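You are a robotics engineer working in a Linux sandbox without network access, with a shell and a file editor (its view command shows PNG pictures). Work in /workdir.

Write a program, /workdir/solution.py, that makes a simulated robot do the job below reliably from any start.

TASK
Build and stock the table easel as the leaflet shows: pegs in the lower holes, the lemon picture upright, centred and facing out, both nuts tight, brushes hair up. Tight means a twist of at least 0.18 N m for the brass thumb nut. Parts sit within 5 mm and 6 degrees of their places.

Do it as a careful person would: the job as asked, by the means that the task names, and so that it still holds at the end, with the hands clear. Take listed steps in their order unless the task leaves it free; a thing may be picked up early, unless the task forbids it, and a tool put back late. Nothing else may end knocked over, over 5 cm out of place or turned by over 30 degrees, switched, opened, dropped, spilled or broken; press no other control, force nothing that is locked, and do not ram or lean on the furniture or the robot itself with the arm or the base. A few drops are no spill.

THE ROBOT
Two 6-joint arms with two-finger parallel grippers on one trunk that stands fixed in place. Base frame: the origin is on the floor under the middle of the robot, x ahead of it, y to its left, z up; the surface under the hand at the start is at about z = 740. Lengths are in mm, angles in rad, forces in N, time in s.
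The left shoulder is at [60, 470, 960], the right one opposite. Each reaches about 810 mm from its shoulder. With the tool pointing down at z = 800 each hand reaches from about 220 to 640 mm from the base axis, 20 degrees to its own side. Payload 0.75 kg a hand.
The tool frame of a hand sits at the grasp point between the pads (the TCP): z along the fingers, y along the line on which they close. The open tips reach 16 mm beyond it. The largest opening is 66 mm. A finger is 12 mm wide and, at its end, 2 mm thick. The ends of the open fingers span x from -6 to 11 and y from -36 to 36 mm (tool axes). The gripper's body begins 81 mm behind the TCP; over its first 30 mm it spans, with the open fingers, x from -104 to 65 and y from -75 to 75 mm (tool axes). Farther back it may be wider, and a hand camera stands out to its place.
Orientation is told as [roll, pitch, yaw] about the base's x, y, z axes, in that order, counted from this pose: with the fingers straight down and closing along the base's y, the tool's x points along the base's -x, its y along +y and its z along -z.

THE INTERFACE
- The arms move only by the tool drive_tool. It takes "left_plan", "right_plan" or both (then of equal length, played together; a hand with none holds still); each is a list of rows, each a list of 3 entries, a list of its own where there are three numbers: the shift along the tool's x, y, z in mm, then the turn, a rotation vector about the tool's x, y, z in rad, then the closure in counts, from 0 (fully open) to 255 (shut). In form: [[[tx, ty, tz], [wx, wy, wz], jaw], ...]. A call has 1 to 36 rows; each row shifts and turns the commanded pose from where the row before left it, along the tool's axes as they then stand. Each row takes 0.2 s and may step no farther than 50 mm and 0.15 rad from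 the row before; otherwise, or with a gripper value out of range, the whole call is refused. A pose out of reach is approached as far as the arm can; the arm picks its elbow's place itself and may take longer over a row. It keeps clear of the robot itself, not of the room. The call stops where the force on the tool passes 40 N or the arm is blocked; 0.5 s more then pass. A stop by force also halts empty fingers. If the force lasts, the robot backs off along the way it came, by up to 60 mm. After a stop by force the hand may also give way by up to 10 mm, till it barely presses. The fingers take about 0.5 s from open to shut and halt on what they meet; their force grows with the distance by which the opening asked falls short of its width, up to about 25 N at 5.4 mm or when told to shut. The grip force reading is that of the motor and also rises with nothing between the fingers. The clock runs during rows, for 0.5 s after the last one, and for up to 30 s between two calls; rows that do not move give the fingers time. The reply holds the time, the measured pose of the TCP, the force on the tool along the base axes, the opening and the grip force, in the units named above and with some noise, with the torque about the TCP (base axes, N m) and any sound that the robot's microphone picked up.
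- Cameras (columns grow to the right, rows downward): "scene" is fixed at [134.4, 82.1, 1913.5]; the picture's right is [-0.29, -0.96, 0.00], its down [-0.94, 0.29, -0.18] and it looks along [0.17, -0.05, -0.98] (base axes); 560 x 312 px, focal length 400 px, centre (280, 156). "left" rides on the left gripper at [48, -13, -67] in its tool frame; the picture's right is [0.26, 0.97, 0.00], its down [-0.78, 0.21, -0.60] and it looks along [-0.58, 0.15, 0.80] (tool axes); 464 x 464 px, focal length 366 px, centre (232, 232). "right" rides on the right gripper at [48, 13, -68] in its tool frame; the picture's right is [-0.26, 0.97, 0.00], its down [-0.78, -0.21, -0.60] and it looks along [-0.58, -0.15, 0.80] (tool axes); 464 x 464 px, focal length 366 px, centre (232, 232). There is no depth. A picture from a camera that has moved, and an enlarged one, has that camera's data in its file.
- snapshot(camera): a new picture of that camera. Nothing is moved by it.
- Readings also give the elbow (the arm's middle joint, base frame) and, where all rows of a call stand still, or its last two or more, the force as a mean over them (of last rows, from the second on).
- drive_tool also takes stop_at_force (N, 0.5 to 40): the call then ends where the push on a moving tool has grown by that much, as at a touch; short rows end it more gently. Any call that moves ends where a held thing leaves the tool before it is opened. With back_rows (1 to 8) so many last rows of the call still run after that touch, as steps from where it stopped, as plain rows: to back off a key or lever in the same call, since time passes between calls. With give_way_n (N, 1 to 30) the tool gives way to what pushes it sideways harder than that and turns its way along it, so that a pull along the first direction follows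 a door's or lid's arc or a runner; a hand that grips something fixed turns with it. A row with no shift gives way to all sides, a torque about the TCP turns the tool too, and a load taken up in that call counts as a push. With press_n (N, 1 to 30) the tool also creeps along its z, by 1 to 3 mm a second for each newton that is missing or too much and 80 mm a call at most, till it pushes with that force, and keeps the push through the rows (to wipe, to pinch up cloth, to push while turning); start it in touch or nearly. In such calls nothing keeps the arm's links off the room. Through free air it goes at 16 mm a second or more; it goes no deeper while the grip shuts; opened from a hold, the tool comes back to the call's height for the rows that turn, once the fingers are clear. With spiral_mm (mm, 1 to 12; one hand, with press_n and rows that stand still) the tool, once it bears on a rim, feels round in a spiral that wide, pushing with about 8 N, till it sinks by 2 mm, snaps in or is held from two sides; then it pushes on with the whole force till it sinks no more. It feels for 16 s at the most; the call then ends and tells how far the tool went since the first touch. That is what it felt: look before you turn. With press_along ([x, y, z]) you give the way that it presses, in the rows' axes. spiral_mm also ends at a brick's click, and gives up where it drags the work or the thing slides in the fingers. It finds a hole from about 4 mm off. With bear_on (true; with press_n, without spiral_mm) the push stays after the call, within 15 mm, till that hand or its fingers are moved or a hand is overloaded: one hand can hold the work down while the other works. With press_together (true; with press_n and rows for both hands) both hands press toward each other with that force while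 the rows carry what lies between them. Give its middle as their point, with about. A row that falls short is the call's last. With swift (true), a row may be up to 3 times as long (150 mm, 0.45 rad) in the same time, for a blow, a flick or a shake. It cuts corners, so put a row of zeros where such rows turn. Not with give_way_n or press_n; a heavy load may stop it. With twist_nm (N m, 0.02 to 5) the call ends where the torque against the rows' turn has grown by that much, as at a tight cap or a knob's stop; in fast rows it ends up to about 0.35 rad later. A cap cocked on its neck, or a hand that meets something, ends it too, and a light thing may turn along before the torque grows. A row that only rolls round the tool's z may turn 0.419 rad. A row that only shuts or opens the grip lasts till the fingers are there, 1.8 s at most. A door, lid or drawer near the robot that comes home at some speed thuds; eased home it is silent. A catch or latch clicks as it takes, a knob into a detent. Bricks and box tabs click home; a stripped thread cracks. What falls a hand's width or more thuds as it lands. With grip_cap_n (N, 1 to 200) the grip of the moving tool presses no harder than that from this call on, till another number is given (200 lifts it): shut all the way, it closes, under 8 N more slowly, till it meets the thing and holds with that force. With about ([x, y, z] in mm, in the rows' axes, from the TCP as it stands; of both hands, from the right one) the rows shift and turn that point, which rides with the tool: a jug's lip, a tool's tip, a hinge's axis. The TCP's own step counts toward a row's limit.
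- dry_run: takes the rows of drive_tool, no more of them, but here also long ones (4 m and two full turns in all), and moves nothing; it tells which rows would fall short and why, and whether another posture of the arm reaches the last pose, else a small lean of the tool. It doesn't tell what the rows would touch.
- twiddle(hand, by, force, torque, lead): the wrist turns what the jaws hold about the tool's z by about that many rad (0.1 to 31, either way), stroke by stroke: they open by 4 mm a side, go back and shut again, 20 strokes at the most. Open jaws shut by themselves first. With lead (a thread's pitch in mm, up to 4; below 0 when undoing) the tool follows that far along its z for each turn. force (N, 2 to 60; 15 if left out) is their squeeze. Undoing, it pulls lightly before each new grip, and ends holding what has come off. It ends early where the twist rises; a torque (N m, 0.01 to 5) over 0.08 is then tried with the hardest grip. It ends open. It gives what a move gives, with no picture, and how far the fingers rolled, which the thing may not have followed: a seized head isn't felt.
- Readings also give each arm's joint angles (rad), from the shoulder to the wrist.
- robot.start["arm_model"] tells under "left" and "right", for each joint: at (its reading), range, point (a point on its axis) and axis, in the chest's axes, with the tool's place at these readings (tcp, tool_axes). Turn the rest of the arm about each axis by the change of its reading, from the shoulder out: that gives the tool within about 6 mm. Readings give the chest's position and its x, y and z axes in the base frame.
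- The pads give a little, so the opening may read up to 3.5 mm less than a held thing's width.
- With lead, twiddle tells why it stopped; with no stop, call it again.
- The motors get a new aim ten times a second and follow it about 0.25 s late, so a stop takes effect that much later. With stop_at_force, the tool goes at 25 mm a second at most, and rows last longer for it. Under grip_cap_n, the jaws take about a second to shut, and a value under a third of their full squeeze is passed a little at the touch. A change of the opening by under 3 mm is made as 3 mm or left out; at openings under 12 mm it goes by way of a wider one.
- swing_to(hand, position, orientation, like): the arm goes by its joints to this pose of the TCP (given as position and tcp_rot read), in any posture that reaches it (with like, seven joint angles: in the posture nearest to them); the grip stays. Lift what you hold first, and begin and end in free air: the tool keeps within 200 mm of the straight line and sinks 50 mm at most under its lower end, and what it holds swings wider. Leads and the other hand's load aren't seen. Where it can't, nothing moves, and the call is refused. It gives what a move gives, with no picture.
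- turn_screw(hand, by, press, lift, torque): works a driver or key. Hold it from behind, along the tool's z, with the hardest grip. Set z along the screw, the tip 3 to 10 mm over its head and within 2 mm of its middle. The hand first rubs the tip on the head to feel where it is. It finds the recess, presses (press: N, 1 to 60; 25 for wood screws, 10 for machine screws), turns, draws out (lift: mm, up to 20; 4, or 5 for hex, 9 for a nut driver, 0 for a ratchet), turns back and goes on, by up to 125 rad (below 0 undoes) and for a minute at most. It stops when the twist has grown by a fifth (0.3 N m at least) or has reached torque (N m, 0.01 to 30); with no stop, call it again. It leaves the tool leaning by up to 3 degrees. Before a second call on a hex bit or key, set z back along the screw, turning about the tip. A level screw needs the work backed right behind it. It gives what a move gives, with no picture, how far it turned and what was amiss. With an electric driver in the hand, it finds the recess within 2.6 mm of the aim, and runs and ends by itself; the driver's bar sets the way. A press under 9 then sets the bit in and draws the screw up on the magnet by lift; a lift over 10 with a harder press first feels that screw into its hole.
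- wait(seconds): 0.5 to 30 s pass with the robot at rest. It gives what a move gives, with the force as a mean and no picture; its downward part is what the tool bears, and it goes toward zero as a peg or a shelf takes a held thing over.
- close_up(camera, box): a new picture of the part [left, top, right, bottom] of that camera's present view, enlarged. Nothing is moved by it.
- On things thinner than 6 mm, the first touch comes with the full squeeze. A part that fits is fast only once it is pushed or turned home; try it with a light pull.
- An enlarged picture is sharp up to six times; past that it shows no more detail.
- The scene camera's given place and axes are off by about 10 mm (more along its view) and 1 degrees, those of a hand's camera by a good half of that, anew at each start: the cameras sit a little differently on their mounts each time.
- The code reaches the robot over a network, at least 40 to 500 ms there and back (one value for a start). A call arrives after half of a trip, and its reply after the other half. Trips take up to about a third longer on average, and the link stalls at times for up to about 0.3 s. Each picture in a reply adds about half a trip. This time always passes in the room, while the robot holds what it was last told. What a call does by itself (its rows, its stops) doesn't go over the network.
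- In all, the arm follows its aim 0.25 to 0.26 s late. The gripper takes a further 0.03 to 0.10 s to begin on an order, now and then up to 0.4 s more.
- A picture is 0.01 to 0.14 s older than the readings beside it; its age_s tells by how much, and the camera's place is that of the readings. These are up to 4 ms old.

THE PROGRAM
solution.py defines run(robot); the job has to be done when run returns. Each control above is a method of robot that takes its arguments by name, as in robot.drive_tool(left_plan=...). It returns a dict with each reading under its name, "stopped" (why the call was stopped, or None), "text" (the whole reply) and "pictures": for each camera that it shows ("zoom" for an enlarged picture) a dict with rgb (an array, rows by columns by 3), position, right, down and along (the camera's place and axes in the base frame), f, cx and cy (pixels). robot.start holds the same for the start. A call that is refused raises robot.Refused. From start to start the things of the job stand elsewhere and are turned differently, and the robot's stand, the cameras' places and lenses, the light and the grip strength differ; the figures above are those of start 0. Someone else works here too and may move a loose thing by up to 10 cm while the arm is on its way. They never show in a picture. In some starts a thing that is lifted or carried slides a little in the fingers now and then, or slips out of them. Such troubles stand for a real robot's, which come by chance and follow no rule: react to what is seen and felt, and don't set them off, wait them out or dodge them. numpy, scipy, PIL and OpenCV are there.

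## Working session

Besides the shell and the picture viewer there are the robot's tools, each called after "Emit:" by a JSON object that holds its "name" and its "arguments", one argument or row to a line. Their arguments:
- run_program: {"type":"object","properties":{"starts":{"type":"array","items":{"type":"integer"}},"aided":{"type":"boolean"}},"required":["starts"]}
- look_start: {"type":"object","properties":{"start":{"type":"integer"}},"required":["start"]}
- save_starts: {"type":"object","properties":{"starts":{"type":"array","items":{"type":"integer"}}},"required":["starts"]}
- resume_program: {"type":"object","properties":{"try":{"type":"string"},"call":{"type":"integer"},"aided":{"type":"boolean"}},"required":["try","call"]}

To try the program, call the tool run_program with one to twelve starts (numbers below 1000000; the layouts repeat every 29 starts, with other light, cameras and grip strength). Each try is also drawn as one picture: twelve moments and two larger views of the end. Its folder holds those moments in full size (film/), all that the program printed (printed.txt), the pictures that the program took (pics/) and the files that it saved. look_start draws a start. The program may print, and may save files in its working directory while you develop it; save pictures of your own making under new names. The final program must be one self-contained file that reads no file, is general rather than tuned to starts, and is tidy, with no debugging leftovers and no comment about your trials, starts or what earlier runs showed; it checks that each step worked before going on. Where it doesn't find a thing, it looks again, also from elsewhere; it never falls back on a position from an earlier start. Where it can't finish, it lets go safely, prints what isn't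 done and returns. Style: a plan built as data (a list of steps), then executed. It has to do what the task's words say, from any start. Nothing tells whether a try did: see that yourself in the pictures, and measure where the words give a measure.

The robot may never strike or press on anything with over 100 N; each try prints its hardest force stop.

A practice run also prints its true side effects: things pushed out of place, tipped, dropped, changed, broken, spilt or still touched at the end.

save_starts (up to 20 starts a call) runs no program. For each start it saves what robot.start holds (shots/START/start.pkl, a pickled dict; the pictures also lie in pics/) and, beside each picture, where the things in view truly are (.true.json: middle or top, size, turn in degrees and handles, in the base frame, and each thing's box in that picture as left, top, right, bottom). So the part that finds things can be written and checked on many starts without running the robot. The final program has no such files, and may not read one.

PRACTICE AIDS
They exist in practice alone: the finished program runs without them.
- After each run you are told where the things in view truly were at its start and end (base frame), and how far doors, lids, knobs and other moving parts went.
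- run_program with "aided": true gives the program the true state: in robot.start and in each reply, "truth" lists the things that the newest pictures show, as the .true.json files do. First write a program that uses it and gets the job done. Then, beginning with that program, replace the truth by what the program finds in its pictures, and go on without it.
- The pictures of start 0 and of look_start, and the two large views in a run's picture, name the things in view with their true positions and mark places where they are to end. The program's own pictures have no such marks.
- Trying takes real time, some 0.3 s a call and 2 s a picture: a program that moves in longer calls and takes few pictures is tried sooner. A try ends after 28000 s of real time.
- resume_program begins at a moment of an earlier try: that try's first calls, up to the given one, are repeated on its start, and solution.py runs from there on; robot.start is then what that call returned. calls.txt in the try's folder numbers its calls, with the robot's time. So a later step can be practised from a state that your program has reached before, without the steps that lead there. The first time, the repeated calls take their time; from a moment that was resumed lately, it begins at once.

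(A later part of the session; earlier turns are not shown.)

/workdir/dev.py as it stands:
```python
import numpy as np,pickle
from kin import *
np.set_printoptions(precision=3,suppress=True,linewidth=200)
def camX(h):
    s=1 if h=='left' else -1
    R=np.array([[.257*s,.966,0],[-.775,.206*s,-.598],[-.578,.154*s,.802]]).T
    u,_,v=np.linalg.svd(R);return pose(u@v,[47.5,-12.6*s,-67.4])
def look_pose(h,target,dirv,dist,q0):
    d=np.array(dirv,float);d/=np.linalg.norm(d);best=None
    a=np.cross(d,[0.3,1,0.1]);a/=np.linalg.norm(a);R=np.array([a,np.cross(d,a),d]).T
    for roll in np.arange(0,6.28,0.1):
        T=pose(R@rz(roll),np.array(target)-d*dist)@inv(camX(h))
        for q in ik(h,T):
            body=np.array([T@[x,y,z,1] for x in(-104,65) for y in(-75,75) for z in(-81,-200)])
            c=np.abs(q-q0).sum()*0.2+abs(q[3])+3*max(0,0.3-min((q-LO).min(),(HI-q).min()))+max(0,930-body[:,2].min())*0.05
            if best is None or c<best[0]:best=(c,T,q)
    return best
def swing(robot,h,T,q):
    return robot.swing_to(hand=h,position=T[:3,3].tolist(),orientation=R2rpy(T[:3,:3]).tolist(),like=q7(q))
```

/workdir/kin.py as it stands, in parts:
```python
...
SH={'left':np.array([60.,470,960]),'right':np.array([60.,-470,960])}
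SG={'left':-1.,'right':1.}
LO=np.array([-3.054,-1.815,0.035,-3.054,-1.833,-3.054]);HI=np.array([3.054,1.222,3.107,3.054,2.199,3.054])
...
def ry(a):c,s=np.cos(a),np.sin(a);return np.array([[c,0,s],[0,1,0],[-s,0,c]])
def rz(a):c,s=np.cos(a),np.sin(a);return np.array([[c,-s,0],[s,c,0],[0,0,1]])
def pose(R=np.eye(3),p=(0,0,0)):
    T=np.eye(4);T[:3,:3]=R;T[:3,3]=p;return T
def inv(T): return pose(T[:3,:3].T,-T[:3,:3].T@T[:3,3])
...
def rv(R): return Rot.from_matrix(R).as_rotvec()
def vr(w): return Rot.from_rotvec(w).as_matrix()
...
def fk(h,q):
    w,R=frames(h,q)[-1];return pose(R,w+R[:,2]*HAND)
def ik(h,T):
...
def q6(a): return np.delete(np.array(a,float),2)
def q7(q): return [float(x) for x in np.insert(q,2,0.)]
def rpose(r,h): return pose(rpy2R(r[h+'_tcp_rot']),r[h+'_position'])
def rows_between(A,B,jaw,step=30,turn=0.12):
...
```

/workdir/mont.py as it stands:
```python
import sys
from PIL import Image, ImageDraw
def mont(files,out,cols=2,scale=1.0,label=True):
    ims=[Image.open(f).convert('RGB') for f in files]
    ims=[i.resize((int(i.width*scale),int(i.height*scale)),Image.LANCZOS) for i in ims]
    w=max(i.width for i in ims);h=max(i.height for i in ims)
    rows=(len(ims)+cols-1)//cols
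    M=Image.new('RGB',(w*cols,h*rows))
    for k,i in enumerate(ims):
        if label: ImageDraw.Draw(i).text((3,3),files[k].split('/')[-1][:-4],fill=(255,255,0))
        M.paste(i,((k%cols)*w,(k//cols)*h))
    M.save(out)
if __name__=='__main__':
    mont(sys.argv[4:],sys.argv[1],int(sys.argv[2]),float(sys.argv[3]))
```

```bash
cd /workdir; cat > vis.py <<'E'
import numpy as np,cv2
from scipy.spatial import ConvexHull
from kin import *
WOOD=(205,160,105);DARK=(105,68,52);TABLE=(105,135,100);WHITE=(215,205,195);BRASS=(200,145,45);BLACK=(42,42,42)
RED=(175,55,45);BLUE=(60,90,160);YELLOW=(235,180,45);GREEN=(65,125,55);TEAL=(55,115,120);STEEL=(160,160,145);HAIR=(135,70,30)
def move(T,P): return np.asarray(P,float)@T[:3,:3].T+T[:3,3]
def nudge(T,d): return T@pose(vr(d[3:]),d[:3])
def gap(A,B):
    D=inv(A)@B;return np.r_[D[:3,3],rv(D[:3,:3])]
def box(x,y,z): return np.array([(a,b,c) for a in x for b in y for c in z],float)
def lathe(profile,at=(0,0),n=32):
    a=np.arange(n)*2*np.pi/n
    return np.vstack([np.c_[at[0]+r*np.cos(a),at[1]+r*np.sin(a),np.full(n,z)] for z,r in profile])
class Solid:
    def __init__(s,points,colour=BLACK,holes=(),edges=True):
        s.V=np.array(points,float);s.colour=np.array(colour,float);s.holes=[Solid(h) for h in holes]
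        H=ConvexHull(s.V);eq=H.equations
        _,first=np.unique(np.round(eq,4)+0.0,axis=0,return_index=True);s.N,s.D=eq[first,:3],eq[first,3]
        E=[(*np.delete(f,k),i,j) for i,(f,nb) in enumerate(zip(H.simplices,H.neighbors)) for k,j in enumerate(nb) if i<j and eq[i,:3]@eq[j,:3]<0.99999]
        E=np.array(E);s.E,s.n0,s.n1=E[:,:2],eq[E[:,2],:3],eq[E[:,3],:3]
        s.sharp=(s.n0*s.n1).sum(1)<0.8;s.edges=edges
        s.mid=(s.V.min(0)+s.V.max(0))/2;s.radius=np.linalg.norm(s.V-s.mid,axis=1).max()
    def span(s,o,d):
        den=d@s.N.T;den[np.abs(den)<1e-9]=1e-9;t=-(s.N@o+s.D)/den
        tin=np.where(den<0,t,-1e9);face=tin.argmax(1)
        return tin[np.arange(len(d)),face],np.where(den>0,t,1e9).min(1),face
class Body:
    def __init__(s,name,solids,T=None): s.name,s.solids,s.T=name,solids,np.eye(4) if T is None else T
def cast(origin,dirs,placed):
    n=len(dirs);depth=np.full(n,1e6);colour=np.full((n,3),np.nan);who=np.full(n,-1)
    for k,(solids,T) in enumerate(placed):
        o=(origin-T[:3,3])@T[:3,:3];D=dirs@T[:3,:3]
        for s in solids:
            v=s.mid-o;i=np.flatnonzero(v@v-(D@v)**2<s.radius**2)
            if not len(i):continue
            t,out,face=s.span(o,D[i]);shade=0.68+0.32*(s.N[face]@T[2,:3])
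            for h in s.holes:
                a,b,_=h.span(o,D[i]);m=(a<=t+0.01)&(b>t);t=np.where(m,b,t);shade=np.where(m,0.35,shade)
            m=(t<out-0.01)&(t>0)&(t<depth[i]);i=i[m]
            depth[i],colour[i],who[i]=t[m],s.colour*shade[m,None],k
    return depth,colour,who
def tone(rgb):
    l=np.log(np.asarray(rgb,np.float32)+12)
    return np.stack([l.mean(-1)*0.6,l[...,0]-l[...,1],(l[...,0]+l[...,1])/2-l[...,2]],-1)
class Picture:
    def __init__(s,p):
        s.rgb=p['rgb'];s.f=p['f'];s.c=np.array([p['cx'],p['cy']])-0.5;s.size=np.array(s.rgb.shape[1::-1])
        u,_,v=np.linalg.svd(np.array([p['right'],p['down'],p['along']]).T);s.told=pose(u@v,p['position'])
        s.smooth=cv2.GaussianBlur(s.rgb.astype(np.float32),(0,0),0.8)
    def px(s,Q): return Q[...,:2]/np.maximum(Q[...,2:],1e-3)*s.f+s.c
    def rays(s,uv):
        d=np.c_[(uv-s.c)/s.f,np.ones(len(uv))];return d/np.linalg.norm(d,axis=1,keepdims=True)
    def inside(s,uv,m=0): return ((uv>m)&(uv<s.size-1-m)).all(-1)
    def at(s,uv):
        uv=uv.astype(np.float32);return cv2.remap(s.smooth,uv[...,0],uv[...,1],cv2.INTER_LINEAR,borderMode=cv2.BORDER_REPLICATE)
def outline(pic,C,solids,T,placed,count=300):
    """visible edge samples of a body"""
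    X=inv(C)@T;eye=inv(X)[:3,3];A=[];B=[];ID=[];base=0
    for s in solids:
        front0=((eye-s.V[s.E[:,0]])*s.n0).sum(1)>0;front1=((eye-s.V[s.E[:,0]])*s.n1).sum(1)>0
        for part,keep in [(s,((front0!=front1)|(front0&front1&s.sharp))&s.edges)]+[(h,h.sharp&s.edges) for h in s.holes]:
            A.append(part.V[part.E[keep,0]]);B.append(part.V[part.E[keep,1]]);ID.append(part.E[keep]+base);base+=len(part.V)
    A,B,ID=np.vstack(A),np.vstack(B),np.vstack(ID)
    if not len(A):return None
    L=np.linalg.norm(B-A,axis=1);cum=np.r_[0,np.cumsum(L)]
    n=count*6;u=(np.arange(n)+0.5)/n*cum[-1];e=np.searchsorted(cum,u)-1;fr=(u-cum[e])/L[e]
    P=A[e]+(B-A)[e]*fr[:,None];Q=move(X,P);uv=pic.px(Q)
    t=pic.px(move(X,P+(B-A)[e]/L[e,None]*0.1))-uv;tl=np.linalg.norm(t,axis=1)
    i=np.flatnonzero((Q[:,2]>15)&pic.inside(uv,4)&(tl*Q[:,2]/pic.f>0.025))
    if not len(i):return None
    i=i[np.unique(np.linspace(0,len(i)-1,2*count).astype(int))]
    P,Q,uv,nrm=P[i],Q[i],uv[i],(t[i]/tl[i,None])[:,::-1]*[1,-1];dist=np.linalg.norm(Q,axis=1)
    d,col,who=cast(C[:3,3],pic.rays(np.vstack([uv-nrm*1.2,uv+nrm*1.2]))@C[:3,:3].T,placed)
    d,col=d.reshape(2,-1),tone(col).reshape(2,-1,3)
    slack=1.5+6*dist/pic.f
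    step=col[1]-col[0];keep=(d.min(0)>dist-slack)&(np.abs(d-dist).min(0)<slack)&~(np.linalg.norm(step,axis=1)<0.07)
    if not keep.any():return None
    return dict(P=P[keep],uv=uv[keep],n=nrm[keep],step=step[keep],ID=ID[e[i]][keep],fr=fr[i][keep],sides=col[:,keep])
def responses(pic,S,reach):
    u=np.arange(-reach-1,reach+2);t=S['n'][:,::-1]*[1,-1]
    prof=sum(pic.at(S['uv'][:,None]+S['n'][:,None]*u[None,:,None]+k*t[:,None]) for k in(-1.5,0,1.5))/3
    F=tone(prof);g=(F[:,2:]-F[:,:-2])/2;size=np.linalg.norm(g,axis=2)
    way=S['step']/np.linalg.norm(S['step'],axis=1,keepdims=True);along=(g*way[:,None]).sum(2)
    score=np.where(np.isnan(along),size*0.7,np.maximum(along,0)**2/(size+1e-6))
    return score,np.linalg.norm(prof[:,2:]-prof[:,:-2],axis=2)
def find_edges(pic,S,reach):
    score,raw=responses(pic,S,reach);u=np.arange(-reach,reach+1);r=np.arange(len(score))
    peak=np.zeros_like(score);m=score[:,1:-1];peak[:,1:-1]=m*((m>=score[:,:-2])&(m>score[:,2:]))
    k=(np.sqrt(np.minimum(peak,0.12))*np.exp(-0.5*(u/(0.8*reach))**2)).argmax(1);strength=peak[r,k]
    k=np.clip(k,2,len(u)-3);k=k+np.stack([raw[r,k-1],raw[r,k],raw[r,k+1]]).argmax(0)-1
    a,b,c=raw[r,k-1],raw[r,k],raw[r,k+1]
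    return u[k]+np.clip((a-c)/(2*np.minimum(a-2*b+c,-1e-6)),-1,1),np.clip((strength-0.008)/0.025,0,1)
def draw(pic,C,placed,scale=1,only=None):
    im=cv2.resize(pic.rgb,None,fx=scale,fy=scale,interpolation=cv2.INTER_CUBIC)
    for k,(solids,T) in enumerate(placed):
        if only is not None and k not in only:continue
        S=outline(pic,C,solids,T,placed)
        if S is None:continue
        for p in S['uv']:
            x,y=((p+0.5)*scale).astype(int);im[y,x]=(255,0,255)
    return im
E
cat > geofit.py <<'E'
import pickle,sys
from vis import *
from PIL import Image
np.set_printoptions(precision=2,suppress=True,linewidth=200)
G=dict(pl=12,bx0=-10,bx1=26,by0=-50,by1=150,bz=54,sx=8,sy1=120,sy2=-20,sw=11.5,st=7.5,ty=-75,tz=36,rx=56,ry=-100,by=-150,hr=5.5,ri=6.5,ro=10.5,cx=1.5,cy=-125,cr=23.5,px=-52,yy=-100,gy=-150,pr=15.7,pi=17,po=21,
 ul=235,uc=2,uc2=2,uh1=55,uh2=95,uhr=4.3,usr=3,uw=11,ut=7,
 lt=12,lx0=-36,lx1=16,lw=6,hw=12.5,ht=8.5,lz=21,rr=3.7,rh=70,lh=70,
 kx0=-33,kx1=16,kz0=8,kw=12.5,kt=8.5,ka=45,kb=45,kax=10,kbx=-27,kax1=16,kbx0=-33,
 gs=4,gz=14,gr=7,gc=1.5,nr=12.7,nz=16,nt=12,nh=3.2,nz0=0.1,
 pr0=15,pz=28,pr1=16,cr0=22,cr1=25,cw=23)
def shapes(g):
    g=type('g',(),g);S={}
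    ring=lambda at,ri,ro,col:Solid(lathe([(g.tz,ro),(g.tz+.1,ro)],at),col,[lathe([(g.tz-.02,ri),(g.tz+.12,ri)],at)])
    well=lambda at,r:lathe([(g.pl+3,r),(g.tz,r)],at)
    S['base']=[Solid(box((-75,75),(-175,175),(0,g.pl)),WOOD),
      Solid(box((g.bx0,g.bx1),(g.by0,g.by1),(g.pl,g.bz)),WOOD,[box((g.sx-g.st,g.sx+g.st),(y-g.sw,y+g.sw),(g.pl+1,g.bz)) for y in(g.sy1,g.sy2)]),
      Solid(box((-75,75),(-175,g.ty),(g.pl,g.tz)),WOOD,[well((g.rx,g.ry),g.hr),well((g.rx,g.by),g.hr),well((g.cx,g.cy),g.cr),well((g.px,g.yy),g.pr),well((g.px,g.gy),g.pr)]),
      ring((g.rx,g.ry),g.ri,g.ro,RED),ring((g.rx,g.by),g.ri,g.ro,BLUE),ring((g.px,g.yy),g.pi,g.po,YELLOW),ring((g.px,g.gy),g.pi,g.po,GREEN)]
    bore=lambda z:lathe([(-g.ut,g.uhr),(g.ut,g.uhr)],(z,0),24)[:,::-1]
    S['upright']=[Solid(np.vstack([box((-g.ut,g.ut),(-g.uw,g.uw),(g.uc2,g.ul-g.uc2)),box((-g.ut+g.uc,g.ut-g.uc),(-g.uw+g.uc,g.uw-g.uc),(0,g.ul))]),WOOD,[bore(g.uh1),bore(g.uh2)]),Solid(lathe([(g.ul,g.usr),(261,g.usr)],n=16),BRASS)]
    S['ledge']=[Solid(box((g.lx0,g.lx1),(-105,105),(0,g.lt)),WOOD,[box((-g.ht,g.ht),(y-g.hw,y+g.hw),(0,g.lt)) for y in(-g.lh,g.lh)]),Solid(box((g.lx0,g.lx0+g.lw),(-105,105),(g.lt,g.lz)),WOOD)]
    S['rail']=[Solid(box((-12,12),(-92,92),(0,14)),WOOD,[lathe([(0,g.rr),(14,g.rr)],(0,y),24) for y in(-g.rh,g.rh)])]
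    S['clamp']=[Solid(box((g.kx0,g.kx1),(-95,95),(g.kz0,20)),DARK,[box((-g.kt,g.kt),(y-g.kw,y+g.kw),(g.kz0,20)) for y in(-70,70)]),Solid(box((g.kax,g.kax1),(-g.ka,g.ka),(0,g.kz0)),DARK),Solid(box((g.kbx0,g.kbx),(-g.kb,g.kb),(0,g.kz0)),DARK)]
    S['peg']=[Solid(lathe([(0,g.gs),(g.gz,g.gs)]),DARK),Solid(lathe([(g.gz,g.gr-1),(g.gz+g.gc,g.gr),(46-g.gc,g.gr),(46,g.gr-1)]),DARK)]
    S['nut']=[Solid(lathe([(g.nz0,g.nr),(g.nz-1,g.nr),(g.nz,g.nt)]),BRASS,[lathe([(0,g.nh),(g.nz,g.nh)])])]
    for n,c in(('green',GREEN),('yellow',YELLOW)):S[n]=[Solid(lathe([(0,g.pr0),(g.pz,g.pr0)]),c),Solid(lathe([(g.pz,g.pr1),(40,g.pr1)]),c)]
    S['cup']=[Solid(lathe([(0,g.cr0),(56,g.cr1)]),TEAL,[lathe([(3,g.cr0-2),(56,g.cw)])])]
    return S
def verts(solids): return np.vstack([p.V for s in solids for p in [s]+s.holes])
def on(x,y,yaw,off=(0,0,0)): return pose(rz(np.radians(yaw)),(x,y,740))@pose(np.eye(3),off)
lying=pose(ry(np.pi/2),(-130.5,0,7))
def fingers(h):
    return [Solid(np.array([[-8,s*31,18],[13,s*31,18],[-8,s*39,18],[13,s*39,18],[-32,s*30,-70],[32,s*30,-70],[-32,s*60,-70],[32,s*60,-70]]),BLACK,edges=False) for s in(1,-1)]
bodies=[['base',on(464,50,0)],['upright',on(400,275,0)@lying],['upright',on(408,334,2)@lying],['ledge',on(369,493,119,(10,0,0))],['rail',on(394,390,90)],['clamp',on(360,-188,92,(8.5,0,0))],
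 ['peg',on(596,-169,0)],['peg',on(471,-458,0)],['nut',on(249,67,0)],['nut',on(299,-487,0)],['green',on(300,-276,0)],['yellow',on(317,138,0)],['cup',on(292,-23,0)]]
table=([Solid(box((200,800),(-600,700),(720,740)),TABLE,edges=False)],np.eye(4))
def shift_search(pic,C,placed,idx,R):
    SS=[outline(pic,C,*placed[k],placed,200) for k in idx];SS=[S for S in SS if S is not None]
    if not SS:return C
    S={k:np.concatenate([s[k] for s in SS]) for k in('uv','n','step')}
    sc=np.minimum(responses(pic,S,int(R*1.5)+2)[0],0.06);sc=cv2.GaussianBlur(sc,(0,1),2.5)
    g=np.arange(-R,R+1,2);D=np.array([(a,b) for a in g for b in g])
    tot=sc[np.arange(len(sc))[None],np.rint(D@S['n'].T).astype(int)+int(R*1.5)+2].sum(1);d=D[tot.argmax()]
    return nudge(C,np.r_[0,0,0,d[1]/pic.f,-d[0]/pic.f,0])
if __name__=='__main__':
    L=pickle.load(open('runs/005_start0/geo0.pkl','rb'))
    from dev import camX
    cams=[[Picture(l[3]) for l in L[:5]]]+[[Picture(L[i][3]),Picture(L[i+1][3])] for i in range(5,len(L),2)]
    hands=[None]+[L[i][0] for i in range(5,len(L),2)]
    Cs=[c[0].told.copy() for c in cams];names=list(G);g0=dict(G)
    from scipy.optimize import least_squares
    FX={'left':pose(np.eye(3),(4,1,2)),'right':pose(np.eye(3),(-3,1,-2))}
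    def placed_for(i,S): return [(S[n],T) for n,T in bodies]+[table]+([] if hands[i] is None else [(fingers(0),Cs[i]@inv(camX(hands[i]))@FX[hands[i]])])
    S=shapes(G)
    for i,c in enumerate(cams):
        for R in ((60,12) if i==0 else (40,12)):Cs[i]=shift_search(c[0],Cs[i],placed_for(i,S),range(len(bodies)),R)
    nb,nc,ng=len(bodies),len(cams),len(names)
    for it,reach in enumerate([16,14,12,10,8,8,6,6,5,5,4,4,3,3,3]):
        S=shapes(G);free=it>=4;N=6*nc+3*nb+ng;H=np.zeros((N,N));b=np.zeros(N);allr=[]
        dV={n:np.zeros((ng,)+verts(S[n]).shape) for n in S}
        if free:
          for j,k in enumerate(names):
            S2=shapes({**G,k:G[k]+0.02})
            for n in S:dV[n][j]=(verts(S2[n])-verts(S[n]))/0.02
        for i,c in enumerate(cams):
            placed=placed_for(i,S)
            for pi,pic in enumerate(c):
                if it<2 and pi>0 and i>0:continue
                for k,(n,T) in enumerate(bodies):
                    O=outline(pic,Cs[i],S[n],T,placed,300 if n=='base' else 120)
                    if O is None:continue
                    r,w=find_edges(pic,O,reach);X=inv(Cs[i])@T;Q=move(X,O['P'])
                    gq=np.c_[O['n'],-(O['n']*Q[:,:2]).sum(1)/Q[:,2]]*pic.f/Q[:,2:];gp=gq@X[:3,:3];gw=gq@Cs[i][:3,:3].T
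                    J=np.zeros((len(r),N));J[:,6*i:6*i+6]=-np.c_[gq,np.cross(Q,gq)]
                    if k>0:J[:,6*nc+3*k:6*nc+3*k+3]=np.c_[gw[:,:2],np.cross(O['P']@T[:3,:3].T,gw)[:,2]]
                    dP=dV[n][:,O['ID'][:,0]]*(1-O['fr'])[None,:,None]+dV[n][:,O['ID'][:,1]]*O['fr'][None,:,None]
                    J[:,-ng:]=(dP*gp[None]).sum(2).T
                    w=w/(1+(r/(reach/4))**2)**2/(reach/4)**2*(1 if pic.f>500 else .5);H+=J.T@(J*w[:,None]);b+=J.T@(w*r);allr+=list(np.abs(r[w>0]))
        pr=np.r_[np.tile([1/8**2]*3+[1/0.05**2]*3,nc),np.tile([1/3**2,1/3**2,1/0.05**2],nb),np.full(ng,1/1.5**2)]
        d=np.linalg.solve(H+np.diag(pr),b);sd=np.sqrt(np.diag(np.linalg.inv(H+np.diag(pr))))
        for i in range(nc):Cs[i]=nudge(Cs[i],d[6*i:6*i+6])
        for k in range(nb):
            e=d[6*nc+3*k:][:3];T=bodies[k][1];bodies[k][1]=pose(rz(e[2])@T[:3,:3],T[:3,3]+[e[0],e[1],0])
        for j,k in enumerate(names):G[k]+=d[-ng+j]
        print(it,np.median(allr),np.mean(np.array(allr)<1))
    print(', '.join(f'{k}={G[k]:.2f}'+('?' if sd[-ng+j]>.15 else '') for j,k in enumerate(names)))
    for n,T in bodies:print(n,T[:3,3],end=';')
    print()
    for i in range(nc):
        if i:d=gap(cams[i][0].told@inv(camX(hands[i])),Cs[i]@inv(camX(hands[i])));print(i,hands[i],d[:3],np.degrees(d[3:]))
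        for j,pic in enumerate(cams[i]):Image.fromarray(draw(pic,Cs[i],placed_for(i,S),1)).save(f'v/g{i:02d}_{j}.png')
    pickle.dump((G,bodies,Cs),open('geo_fit.pkl','wb'))
E
time python3 geofit.py; python3 mont.py v/a.png 4 1 v/g{01,03,05,07,09,12,14,15,16,17,20,21}_0.png
```

```text
0 1.6563303172588348 0.3295388396610827
1 0.6906925737857819 0.6162612035851472
2 0.5986226499080658 0.6447675284076813
3 0.5213682055473328 0.6773309413464893
4 0.48603227734565735 0.6954579673776663
5 0.29371869564056396 0.7854480393618607
6 0.2557838261127472 0.8122700606542707
7 0.23581361770629883 0.8142680819550728
8 0.22893787175416946 0.8250518620962165
9 0.21628953516483307 0.8329800345082573
10 0.20562466233968735 0.850724062685975
11 0.19592566043138504 0.8519364448857994
12 0.1925770714879036 0.8652841936131753
13 0.18714335560798645 0.8647073599598091
14 0.1842164397239685 0.8631653083811248
pl=17.03, bx0=-8.24, bx1=28.69, by0=-50.30, by1=149.14?, bz=54.07, sx=9.70, sy1=119.84, sy2=-20.03, sw=11.27, st=6.86, ty=-76.46, tz=38.10, rx=54.97, ry=-100.69, by=-150.92, hr=5.39, ri=6.31, ro=11.06, cx=0.68, cy=-125.79, cr=23.78, px=-52.53, yy=-100.66, gy=-150.84, pr=15.72, pi=16.48, po=21.28, ul=234.88, uc=0.26, uc2=1.78?, uh1=54.78, uh2=94.82, uhr=4.23, usr=2.71, uw=11.05, ut=6.85, lt=13.61, lx0=-36.08, lx1=16.04, lw=6.67, hw=11.97, ht=7.96, lz=20.35?, rr=3.73, rh=70.14, lh=70.17, kx0=-32.93, kx1=16.01, kz0=8.56, kw=11.94, kt=8.07, ka=44.91?, kb=44.57, kax=10.00?, kbx=-27.54?, kax1=15.80, kbx0=-32.50, gs=3.78, gz=16.24, gr=6.91, gc=1.45, nr=12.92, nz=12.94?, nt=12.28, nh=3.35, nz0=1.11?, pr0=14.57, pz=29.14?, pr1=15.71, cr0=21.73, cr1=25.70, cw=23.58
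base [464.  50. 740.];upright [268.939 275.877 747.   ];upright [277.112 330.591 747.   ];ledge [363.957 503.824 740.   ];rail [393.909 391.183 740.   ];clamp [ 358.673 -180.764  740.   ];peg [ 595.891 -170.177  740.   ];peg [ 470.337 -460.029  740.   ];nut [248.085  71.156 740.   ];nut [ 297.782 -491.445  740.   ];green [ 298.642 -276.948  740.   ];yellow [316.158 138.126 740.   ];cup [290.947 -23.105 740.   ];
1 left [-5.046 -1.378 -6.705] [-0.159 -0.591 -0.38 ]
2 left [-5.438 -1.204 -8.423] [-1.109  1.2   -1.168]
3 left [-5.605 -0.29  -8.036] [-1.191  0.427 -0.937]
4 left [-4.454 -0.681 -7.699] [ 0.031  1.242 -0.506]
5 left [-3.855  0.386 -8.761] [-0.841  1.077 -0.766]
6 left [-4.34  -0.931 -8.488] [-0.949  1.298 -1.155]
7 left [-3.991 -0.572 -7.692] [-1.016  0.596 -0.391]
8 left [-3.671  0.428 -9.199] [-0.782  1.003 -0.896]
9 left [-7.557  0.606 -7.977] [-0.926  0.294 -0.402]
10 left [-3.607 -0.322 -8.93 ] [-0.936  1.107 -1.07 ]
11 right [ 7.264  2.189 -5.775] [-1.132  0.352 -2.368]
12 right [ 7.816  4.963 -3.293] [ 1.323 -0.398 -1.502]
13 right [ 7.474  4.605 -2.913] [ 1.241  0.309 -0.935]
14 right [ 9.151  5.059 -3.278] [ 0.209 -1.158 -2.006]
15 right [ 3.428  1.105 -8.341] [-0.379  2.016 -2.477]
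16 right [12.915  1.51  -1.542] [ 1.262 -0.887 -2.37 ]
17 right [ 7.727  3.27  -5.601] [ 0.015 -0.999 -1.988]
18 right [ 7.742  5.675 -6.516] [ 0.267  0.94  -1.815]
19 right [ 7.475  5.953 -2.475] [ 1.242  0.048 -1.794]
20 right [ 9.942  5.017 -4.669] [ 1.177 -0.128 -1.755]
real	0m47.948s
user	0m58.794s
sys	0m0.479s
Traceback (most recent call last):
  File "/workdir/mont.py", line 14, in <module>
    mont(sys.argv[4:],sys.argv[1],int(sys.argv[2]),float(sys.argv[3]))
    ~~~~^^^^^^^^^^^^^^^^^^^^^^^^^^^^^^^^^^^^^^^^^^^^^^^^^^^^^^^^^^^^^^
  File "/workdir/mont.py", line 4, in mont
    ims=[Image.open(f).convert('RGB') for f in files]
         ~~~~~~~~~~^^^
FileNotFoundError: [Errno 2] No such file or directory: 'v/g21_0.png'
```

```bash
cd /workdir; python3 mont.py v/a.png 4 1 v/g03_1.png v/g04_0.png v/g04_1.png v/g07_1.png v/g09_1.png v/g12_0.png v/g14_1.png v/g15_1.png v/g16_1.png v/g19_1.png v/g20_1.png v/g14_0.png
```

```text
(no output)
```

View /workdir/v/a.png

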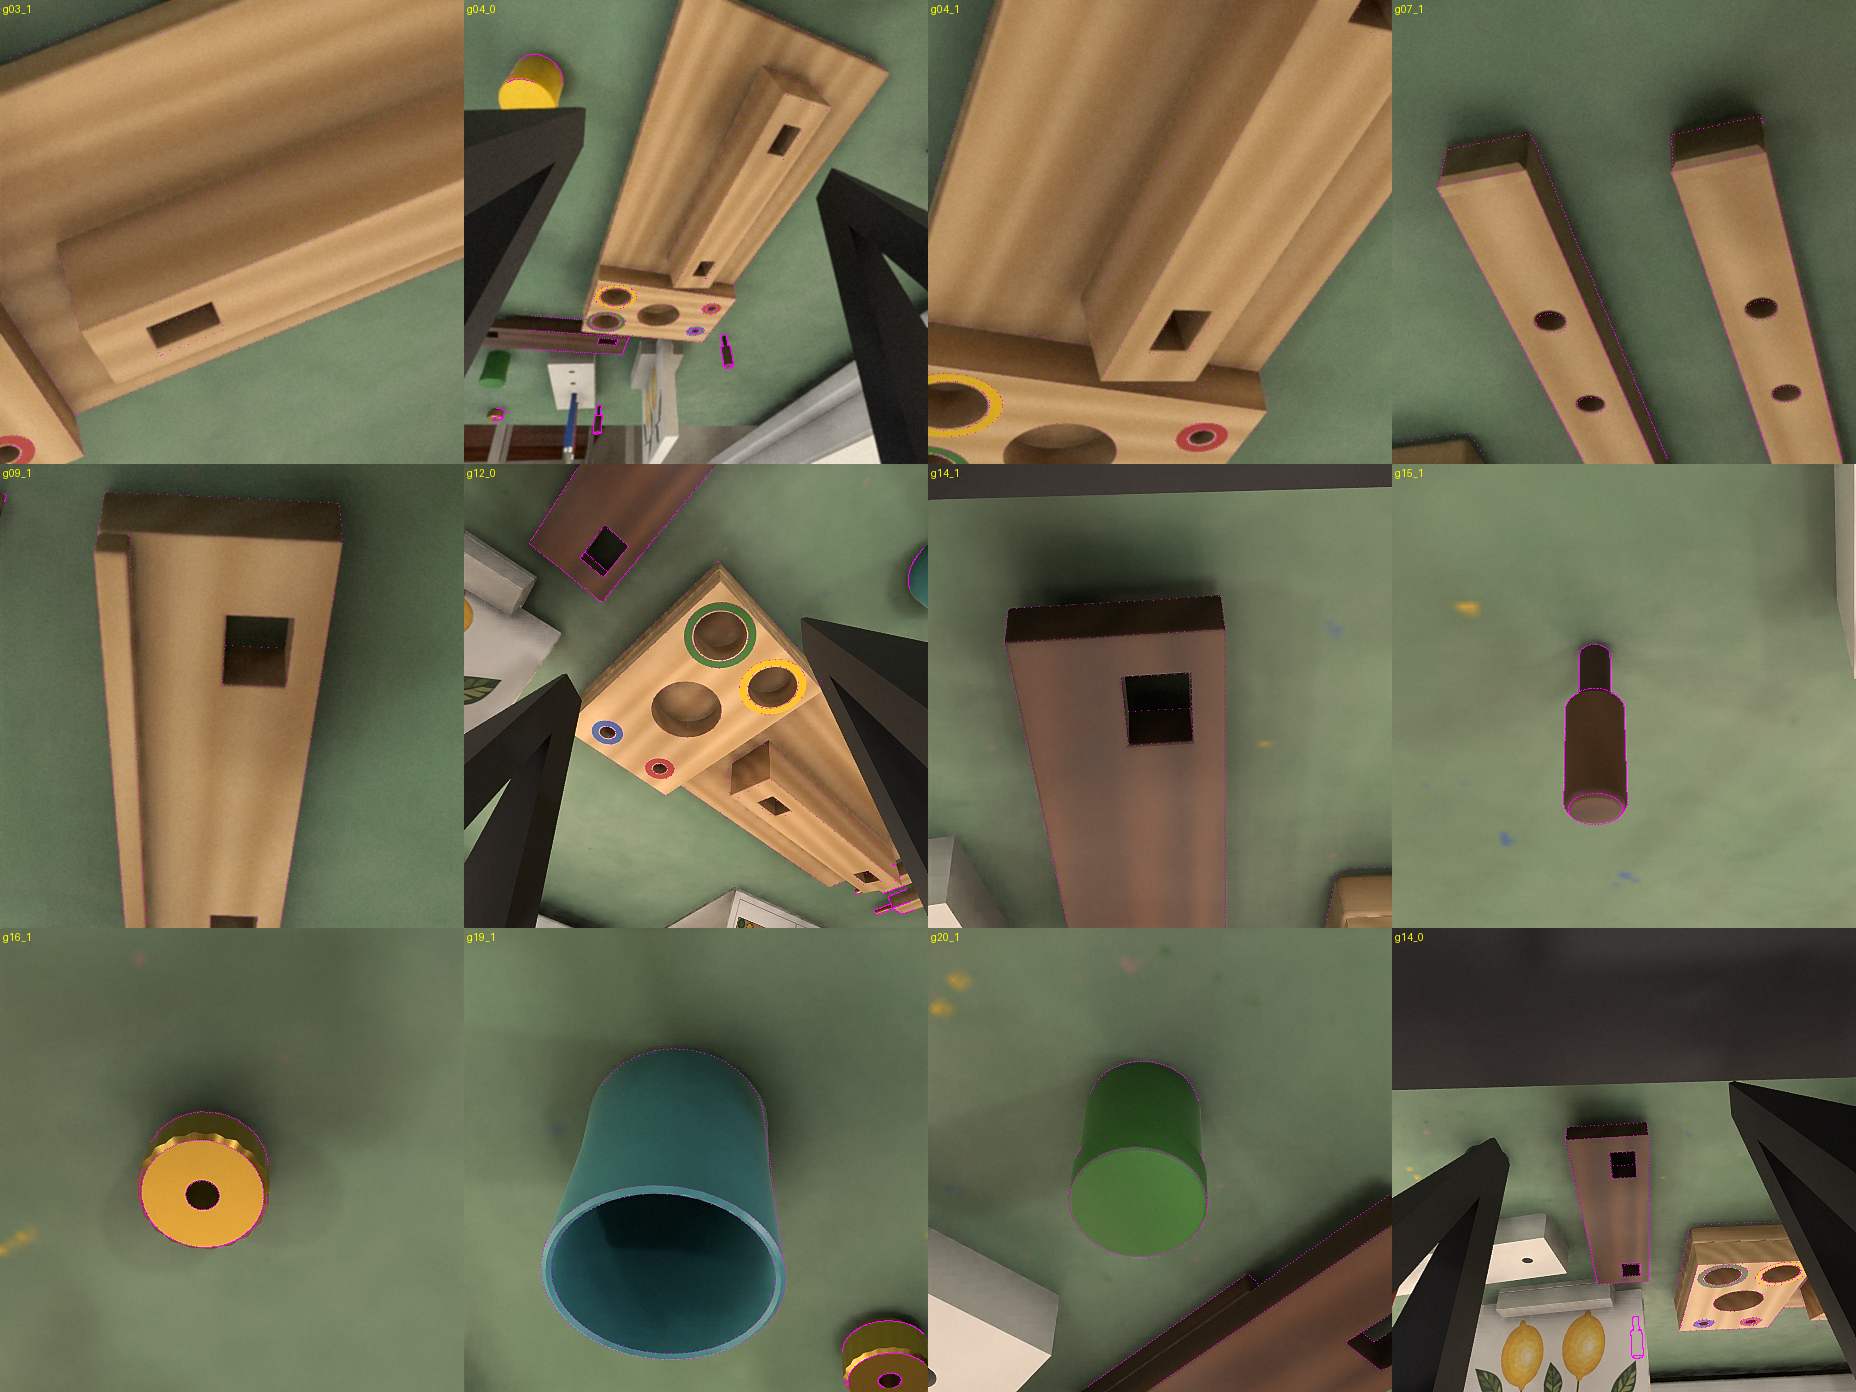

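```bash
cd /workdir; cat > solution.py <<'E'
import sys;sys.path.insert(0,'/workdir')
from dev import *
def run(robot):
    log=[];q={h:q6(robot.start[h+'_joint angles']) for h in SH}
    truth={t['name']:t for t in robot.start['truth']}
    def park(h):
        qq=np.array([-0.9,-0.5,1.7,0,1.5,0]);swing(robot,h,fk(h,qq),qq);q[h]=qq
    for h in SH:park(h)
    r=robot.snapshot(camera='scene');b=[t for t in r['truth'] if t['name']=='easel base'][0]['centre'];b=np.array(b)
    rng=np.random.default_rng(int(b[1])+7);fing=[]
    for h in SH:
        n=0
        while n<(45 if h=='left' else 25):
            tgt=b+[rng.uniform(-30,30),rng.uniform(-130,60) if h=='left' else rng.uniform(-140,-60),0]
            d=np.array([rng.uniform(-.3,1.3),rng.uniform(-1.3,.6)*-SG[h],-1]);d/=np.linalg.norm(d)
            a=np.cross(d,[0.3,1,0.1]);a/=np.linalg.norm(a);R=np.array([a,np.cross(d,a),d]).T
            T=pose(R@rz(rng.uniform(0,6.28)),tgt-d*rng.uniform(250,380))@inv(camX(h))
            body=np.array([T@[x,y,z,1] for x in(-104,65) for y in(-75,75) for z in(-81,-200)])
            qs=[x for x in ik(h,T) if min((x-LO).min(),(HI-x).min())>.15 and x[2]>.4]
            if not qs or body[:,2].min()<930 or T[2,3]<945 or T[0,3]>b[0]+40 or body[:,0].max()>b[0]+130:continue
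            qq=qs[rng.integers(len(qs))]
            path=[fk(h,q[h]+(qq-q[h])*s) for s in np.linspace(0,1,12)]
            if min(P[2,3] for P in path)<935 or max(P[0,3] for P in path)>b[0]+70:continue
            try:r=swing(robot,h,T,qq)
            except robot.Refused as e:continue
            q[h]=qq;n+=1;r=robot.wait(seconds=0.5)
            log.append((h,q6(r[h+'_joint angles']),dict(cmd=qq,F=r[h+'_force'],M=r[h+'_wrist_torque']),robot.snapshot(camera=h)['pictures'][h]))
        qq=np.array([0.3,0.1,1.7,0,1.0,0]);swing(robot,h,fk(h,qq),qq)
        for jaw in (0,60,120,180,255,0):
            r=robot.drive_tool(**{h+'_plan':[[[0,0,0],[0,0,0],jaw]]*2})
            fing.append((h,r[h+'_grip_width'],robot.snapshot(camera=h)['pictures'][h]));print(jaw,r[h+'_grip_width'],r[h+'_grip_force'],r['time'])
        park(h)
    grip=[]
    if b[0]<470:
        Tl=pose(np.array([[0,0,1.],[-1,0,0],[0,-1,0]]).T@np.eye(3),[330,-30,1020]);Tl[:3,:3]=np.array([[0,0,1.],[-1,0,0],[0,-1,0]]).T
        for roll in (0,np.pi/2,np.pi-.3,-np.pi/2):
            T=Tl@pose(rz(roll));qs=ik('left',T)
            if not qs:print('no',roll);continue
            rl=swing(robot,'left',T,qs[0])
            for d in ([0.05,0.25,-1],[0.3,1,-0.5]):
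                bb=look_pose('right',[330,50,1020],d,330,q['right'])
                if bb is None:print('none');continue
                r=swing(robot,'right',bb[1],bb[2]);grip.append((r,robot.snapshot(camera='right')['pictures']['right']))
    pickle.dump((b,log,fing,grip),open('cal.pkl','wb'))
E
```

```text
(no output)
```

Emit:
{"name": "run_program", "arguments": {
  "starts": [0,1,4],
  "aided": true
}}

```text
start 0: the program crashed; ended at 6 s after 3 calls; force stops 0; side effects: none; picture: runs/006_start0/film.png
truly, at the start (base frame, mm): easel upright middle [400.0, 275.0, 747.0], turned -90.0 degrees; ledge peg middle [596.0, -169.0, 763.0], turned 23.0 degrees; easel upright middle [408.0, 334.0, 747.0], turned -88.0 degrees; ledge peg middle [471.0, -458.0, 763.0], turned -23.0 degrees; canvas ledge middle [369.0, 493.0, 750.0], turned 29.0 degrees; small lemon canvas middle [517.0, -252.0, 811.0], turned -82.0 degrees; canvas clamp middle [360.0, -188.0, 750.0], turned 2.0 degrees; easel head rail middle [394.0, 390.0, 747.0], turned 0.0 degrees; teal water cup middle [292.0, -23.0, 768.0], turned 88.0 degrees; little yellow pot middle [317.0, 138.0, 760.0], turned 114.0 degrees; little green pot middle [300.0, -276.0, 760.0], turned 164.0 degrees; short red brush middle [420.0, -382.0, 819.0], turned -79.0 degrees; short blue brush middle [412.0, -342.0, 819.0], turned -79.0 degrees; brass thumb nut middle [249.0, 67.0, 748.0], turned -99.0 degrees; brass thumb nut middle [299.0, -487.0, 748.0], turned -147.0 degrees; easel base middle [464.0, 50.0, 767.0], turned -90.0 degrees
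truly, at the end (base frame, mm): easel upright middle [400.0, 275.0, 747.0], turned -90.0 degrees; ledge peg middle [596.0, -169.0, 763.0], turned 23.0 degrees; easel upright middle [408.0, 334.0, 747.0], turned -88.0 degrees; ledge peg middle [471.0, -458.0, 763.0], turned -23.0 degrees; canvas ledge middle [369.0, 493.0, 750.0], turned 29.0 degrees; small lemon canvas middle [517.0, -252.0, 811.0], turned -82.0 degrees; canvas clamp middle [360.0, -188.0, 750.0], turned 2.0 degrees; easel head rail middle [394.0, 390.0, 747.0], turned 0.0 degrees; teal water cup middle [292.0, -23.0, 768.0], turned 88.0 degrees; little yellow pot middle [317.0, 138.0, 760.0], turned 114.0 degrees; little green pot middle [300.0, -276.0, 760.0], turned 164.0 degrees; short red brush middle [420.0, -382.0, 819.0], turned -79.0 degrees; short blue brush middle [412.0, -342.0, 819.0], turned -79.0 degrees; brass thumb nut middle [249.0, 67.0, 748.0], turned -99.0 degrees; brass thumb nut middle [299.0, -487.0, 748.0], turned -147.0 degrees
Traceback (most recent call last):
  File "solution.py", line 9, in run
    r=robot.snapshot(camera='scene');b=[t for t in r['truth'] if t['name']=='easel base'][0]['centre'];b=np.array(b)
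                                       ~~~~~~~~~~~~~~~~~~~~~~~~~~~~~~~~~~~~~~~~~~~~~~~~~~^^^
IndexError: list index out of range

start 1: the program crashed; ended at 7 s after 3 calls; force stops 0; side effects: none; picture: runs/006_start1/film.png
truly, at the start (base frame, mm): easel upright middle [413.0, 322.0, 747.0], turned -92.0 degrees; easel upright middle [441.0, 375.0, 747.0], turned -92.0 degrees; ledge peg middle [703.0, -193.0, 763.0], turned 85.0 degrees; canvas ledge middle [402.0, 607.0, 750.0], turned 156.0 degrees; small lemon canvas middle [596.0, -269.0, 811.0], turned -87.0 degrees; canvas clamp middle [330.0, 169.0, 750.0], turned -77.0 degrees; easel head rail middle [374.0, 459.0, 747.0], turned 22.0 degrees; teal water cup middle [348.0, -261.0, 768.0], turned 147.0 degrees; little yellow pot middle [525.0, -116.0, 760.0], turned 75.0 degrees; little green pot middle [384.0, -190.0, 760.0], turned -74.0 degrees; short red brush middle [461.0, -309.0, 819.0], turned -104.0 degrees; short blue brush middle [471.0, -270.0, 819.0], turned -104.0 degrees; brass thumb nut middle [349.0, 37.0, 748.0], turned 49.0 degrees; brass thumb nut middle [403.0, -38.0, 748.0], turned 117.0 degrees; easel base middle [514.0, 100.0, 767.0], turned -90.0 degrees; peg holder middle [476.0, -251.0, 752.0], turned -104.0 degrees
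truly, at the end (base frame, mm): easel upright middle [413.0, 322.0, 747.0], turned -92.0 degrees; easel upright middle [441.0, 375.0, 747.0], turned -92.0 degrees; canvas ledge middle [402.0, 607.0, 750.0], turned 156.0 degrees; small lemon canvas middle [596.0, -269.0, 811.0], turned -87.0 degrees; canvas clamp middle [330.0, 169.0, 750.0], turned -77.0 degrees; easel head rail middle [374.0, 459.0, 747.0], turned 22.0 degrees; teal water cup middle [348.0, -261.0, 768.0], turned 147.0 degrees; little yellow pot middle [525.0, -116.0, 760.0], turned 75.0 degrees; little green pot middle [384.0, -190.0, 760.0], turned -74.0 degrees; short red brush middle [461.0, -309.0, 819.0], turned -104.0 degrees; short blue brush middle [471.0, -270.0, 819.0], turned -104.0 degrees; brass thumb nut middle [349.0, 37.0, 748.0], turned 49.0 degrees; brass thumb nut middle [403.0, -38.0, 748.0], turned 117.0 degrees
Traceback (most recent call last):
  File "solution.py", line 9, in run
    r=robot.snapshot(camera='scene');b=[t for t in r['truth'] if t['name']=='easel base'][0]['centre'];b=np.array(b)
                                       ~~~~~~~~~~~~~~~~~~~~~~~~~~~~~~~~~~~~~~~~~~~~~~~~~~^^^
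IndexError: list index out of range

start 4: the program crashed; ended at 6 s after 3 calls; force stops 0; side effects: none; picture: runs/006_start4/film.png
truly, at the start (base frame, mm): easel upright middle [433.0, 320.0, 747.0], turned -92.0 degrees; easel upright middle [436.0, 370.0, 747.0], turned -91.0 degrees; canvas ledge middle [417.0, 532.0, 750.0], turned 167.0 degrees; small lemon canvas middle [578.0, -238.0, 811.0], turned -85.0 degrees; canvas clamp middle [364.0, -142.0, 750.0], turned 73.0 degrees; easel head rail middle [514.0, 421.0, 747.0], turned -6.0 degrees; teal water cup middle [364.0, -309.0, 768.0], turned 74.0 degrees; little yellow pot middle [387.0, 42.0, 760.0], turned 170.0 degrees; little green pot middle [268.0, -161.0, 760.0], turned -36.0 degrees; short red brush middle [488.0, -291.0, 819.0], turned -86.0 degrees; short blue brush middle [485.0, -251.0, 819.0], turned -86.0 degrees; brass thumb nut middle [291.0, 61.0, 748.0], turned 170.0 degrees; brass thumb nut middle [469.0, -400.0, 748.0], turned 95.0 degrees; peg holder middle [484.0, -231.0, 752.0], turned -86.0 degrees; canvas holder middle [578.0, -238.0, 752.0], turned -85.0 degrees; easel base middle [514.0, 100.0, 767.0], turned -90.0 degrees
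truly, at the end (base frame, mm): easel upright middle [433.0, 320.0, 747.0], turned -92.0 degrees; easel upright middle [436.0, 370.0, 747.0], turned -91.0 degrees; canvas ledge middle [417.0, 532.0, 750.0], turned 167.0 degrees; small lemon canvas middle [578.0, -238.0, 811.0], turned -85.0 degrees; canvas clamp middle [364.0, -142.0, 750.0], turned 73.0 degrees; easel head rail middle [514.0, 421.0, 747.0], turned -6.0 degrees; teal water cup middle [364.0, -309.0, 768.0], turned 74.0 degrees; little yellow pot middle [387.0, 42.0, 760.0], turned 170.0 degrees; little green pot middle [268.0, -161.0, 760.0], turned -36.0 degrees; short red brush middle [488.0, -291.0, 819.0], turned -86.0 degrees; short blue brush middle [485.0, -251.0, 819.0], turned -86.0 degrees; brass thumb nut middle [291.0, 61.0, 748.0], turned 170.0 degrees; brass thumb nut middle [469.0, -400.0, 748.0], turned 95.0 degrees
Traceback (most recent call last):
  File "solution.py", line 9, in run
    r=robot.snapshot(camera='scene');b=[t for t in r['truth'] if t['name']=='easel base'][0]['centre'];b=np.array(b)
                                       ~~~~~~~~~~~~~~~~~~~~~~~~~~~~~~~~~~~~~~~~~~~~~~~~~~^^^
IndexError: list index out of range
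```

```bash
cd /workdir; python3 - <<'E'
s=open('solution.py').read()
s=s.replace("r=robot.snapshot(camera='scene');b=[t for t in r['truth'] if t['name']=='easel base'][0]['centre'];b=np.array(b)","b=np.array([464,50,767.] if robot.start['left_position'][0]>345 else [514,100,767.])")
s=s.replace("int(b[1])+7","int(robot.start['left_position'][1])")
open('solution.py','w').write(s)
E
```

```text
(no output)
```

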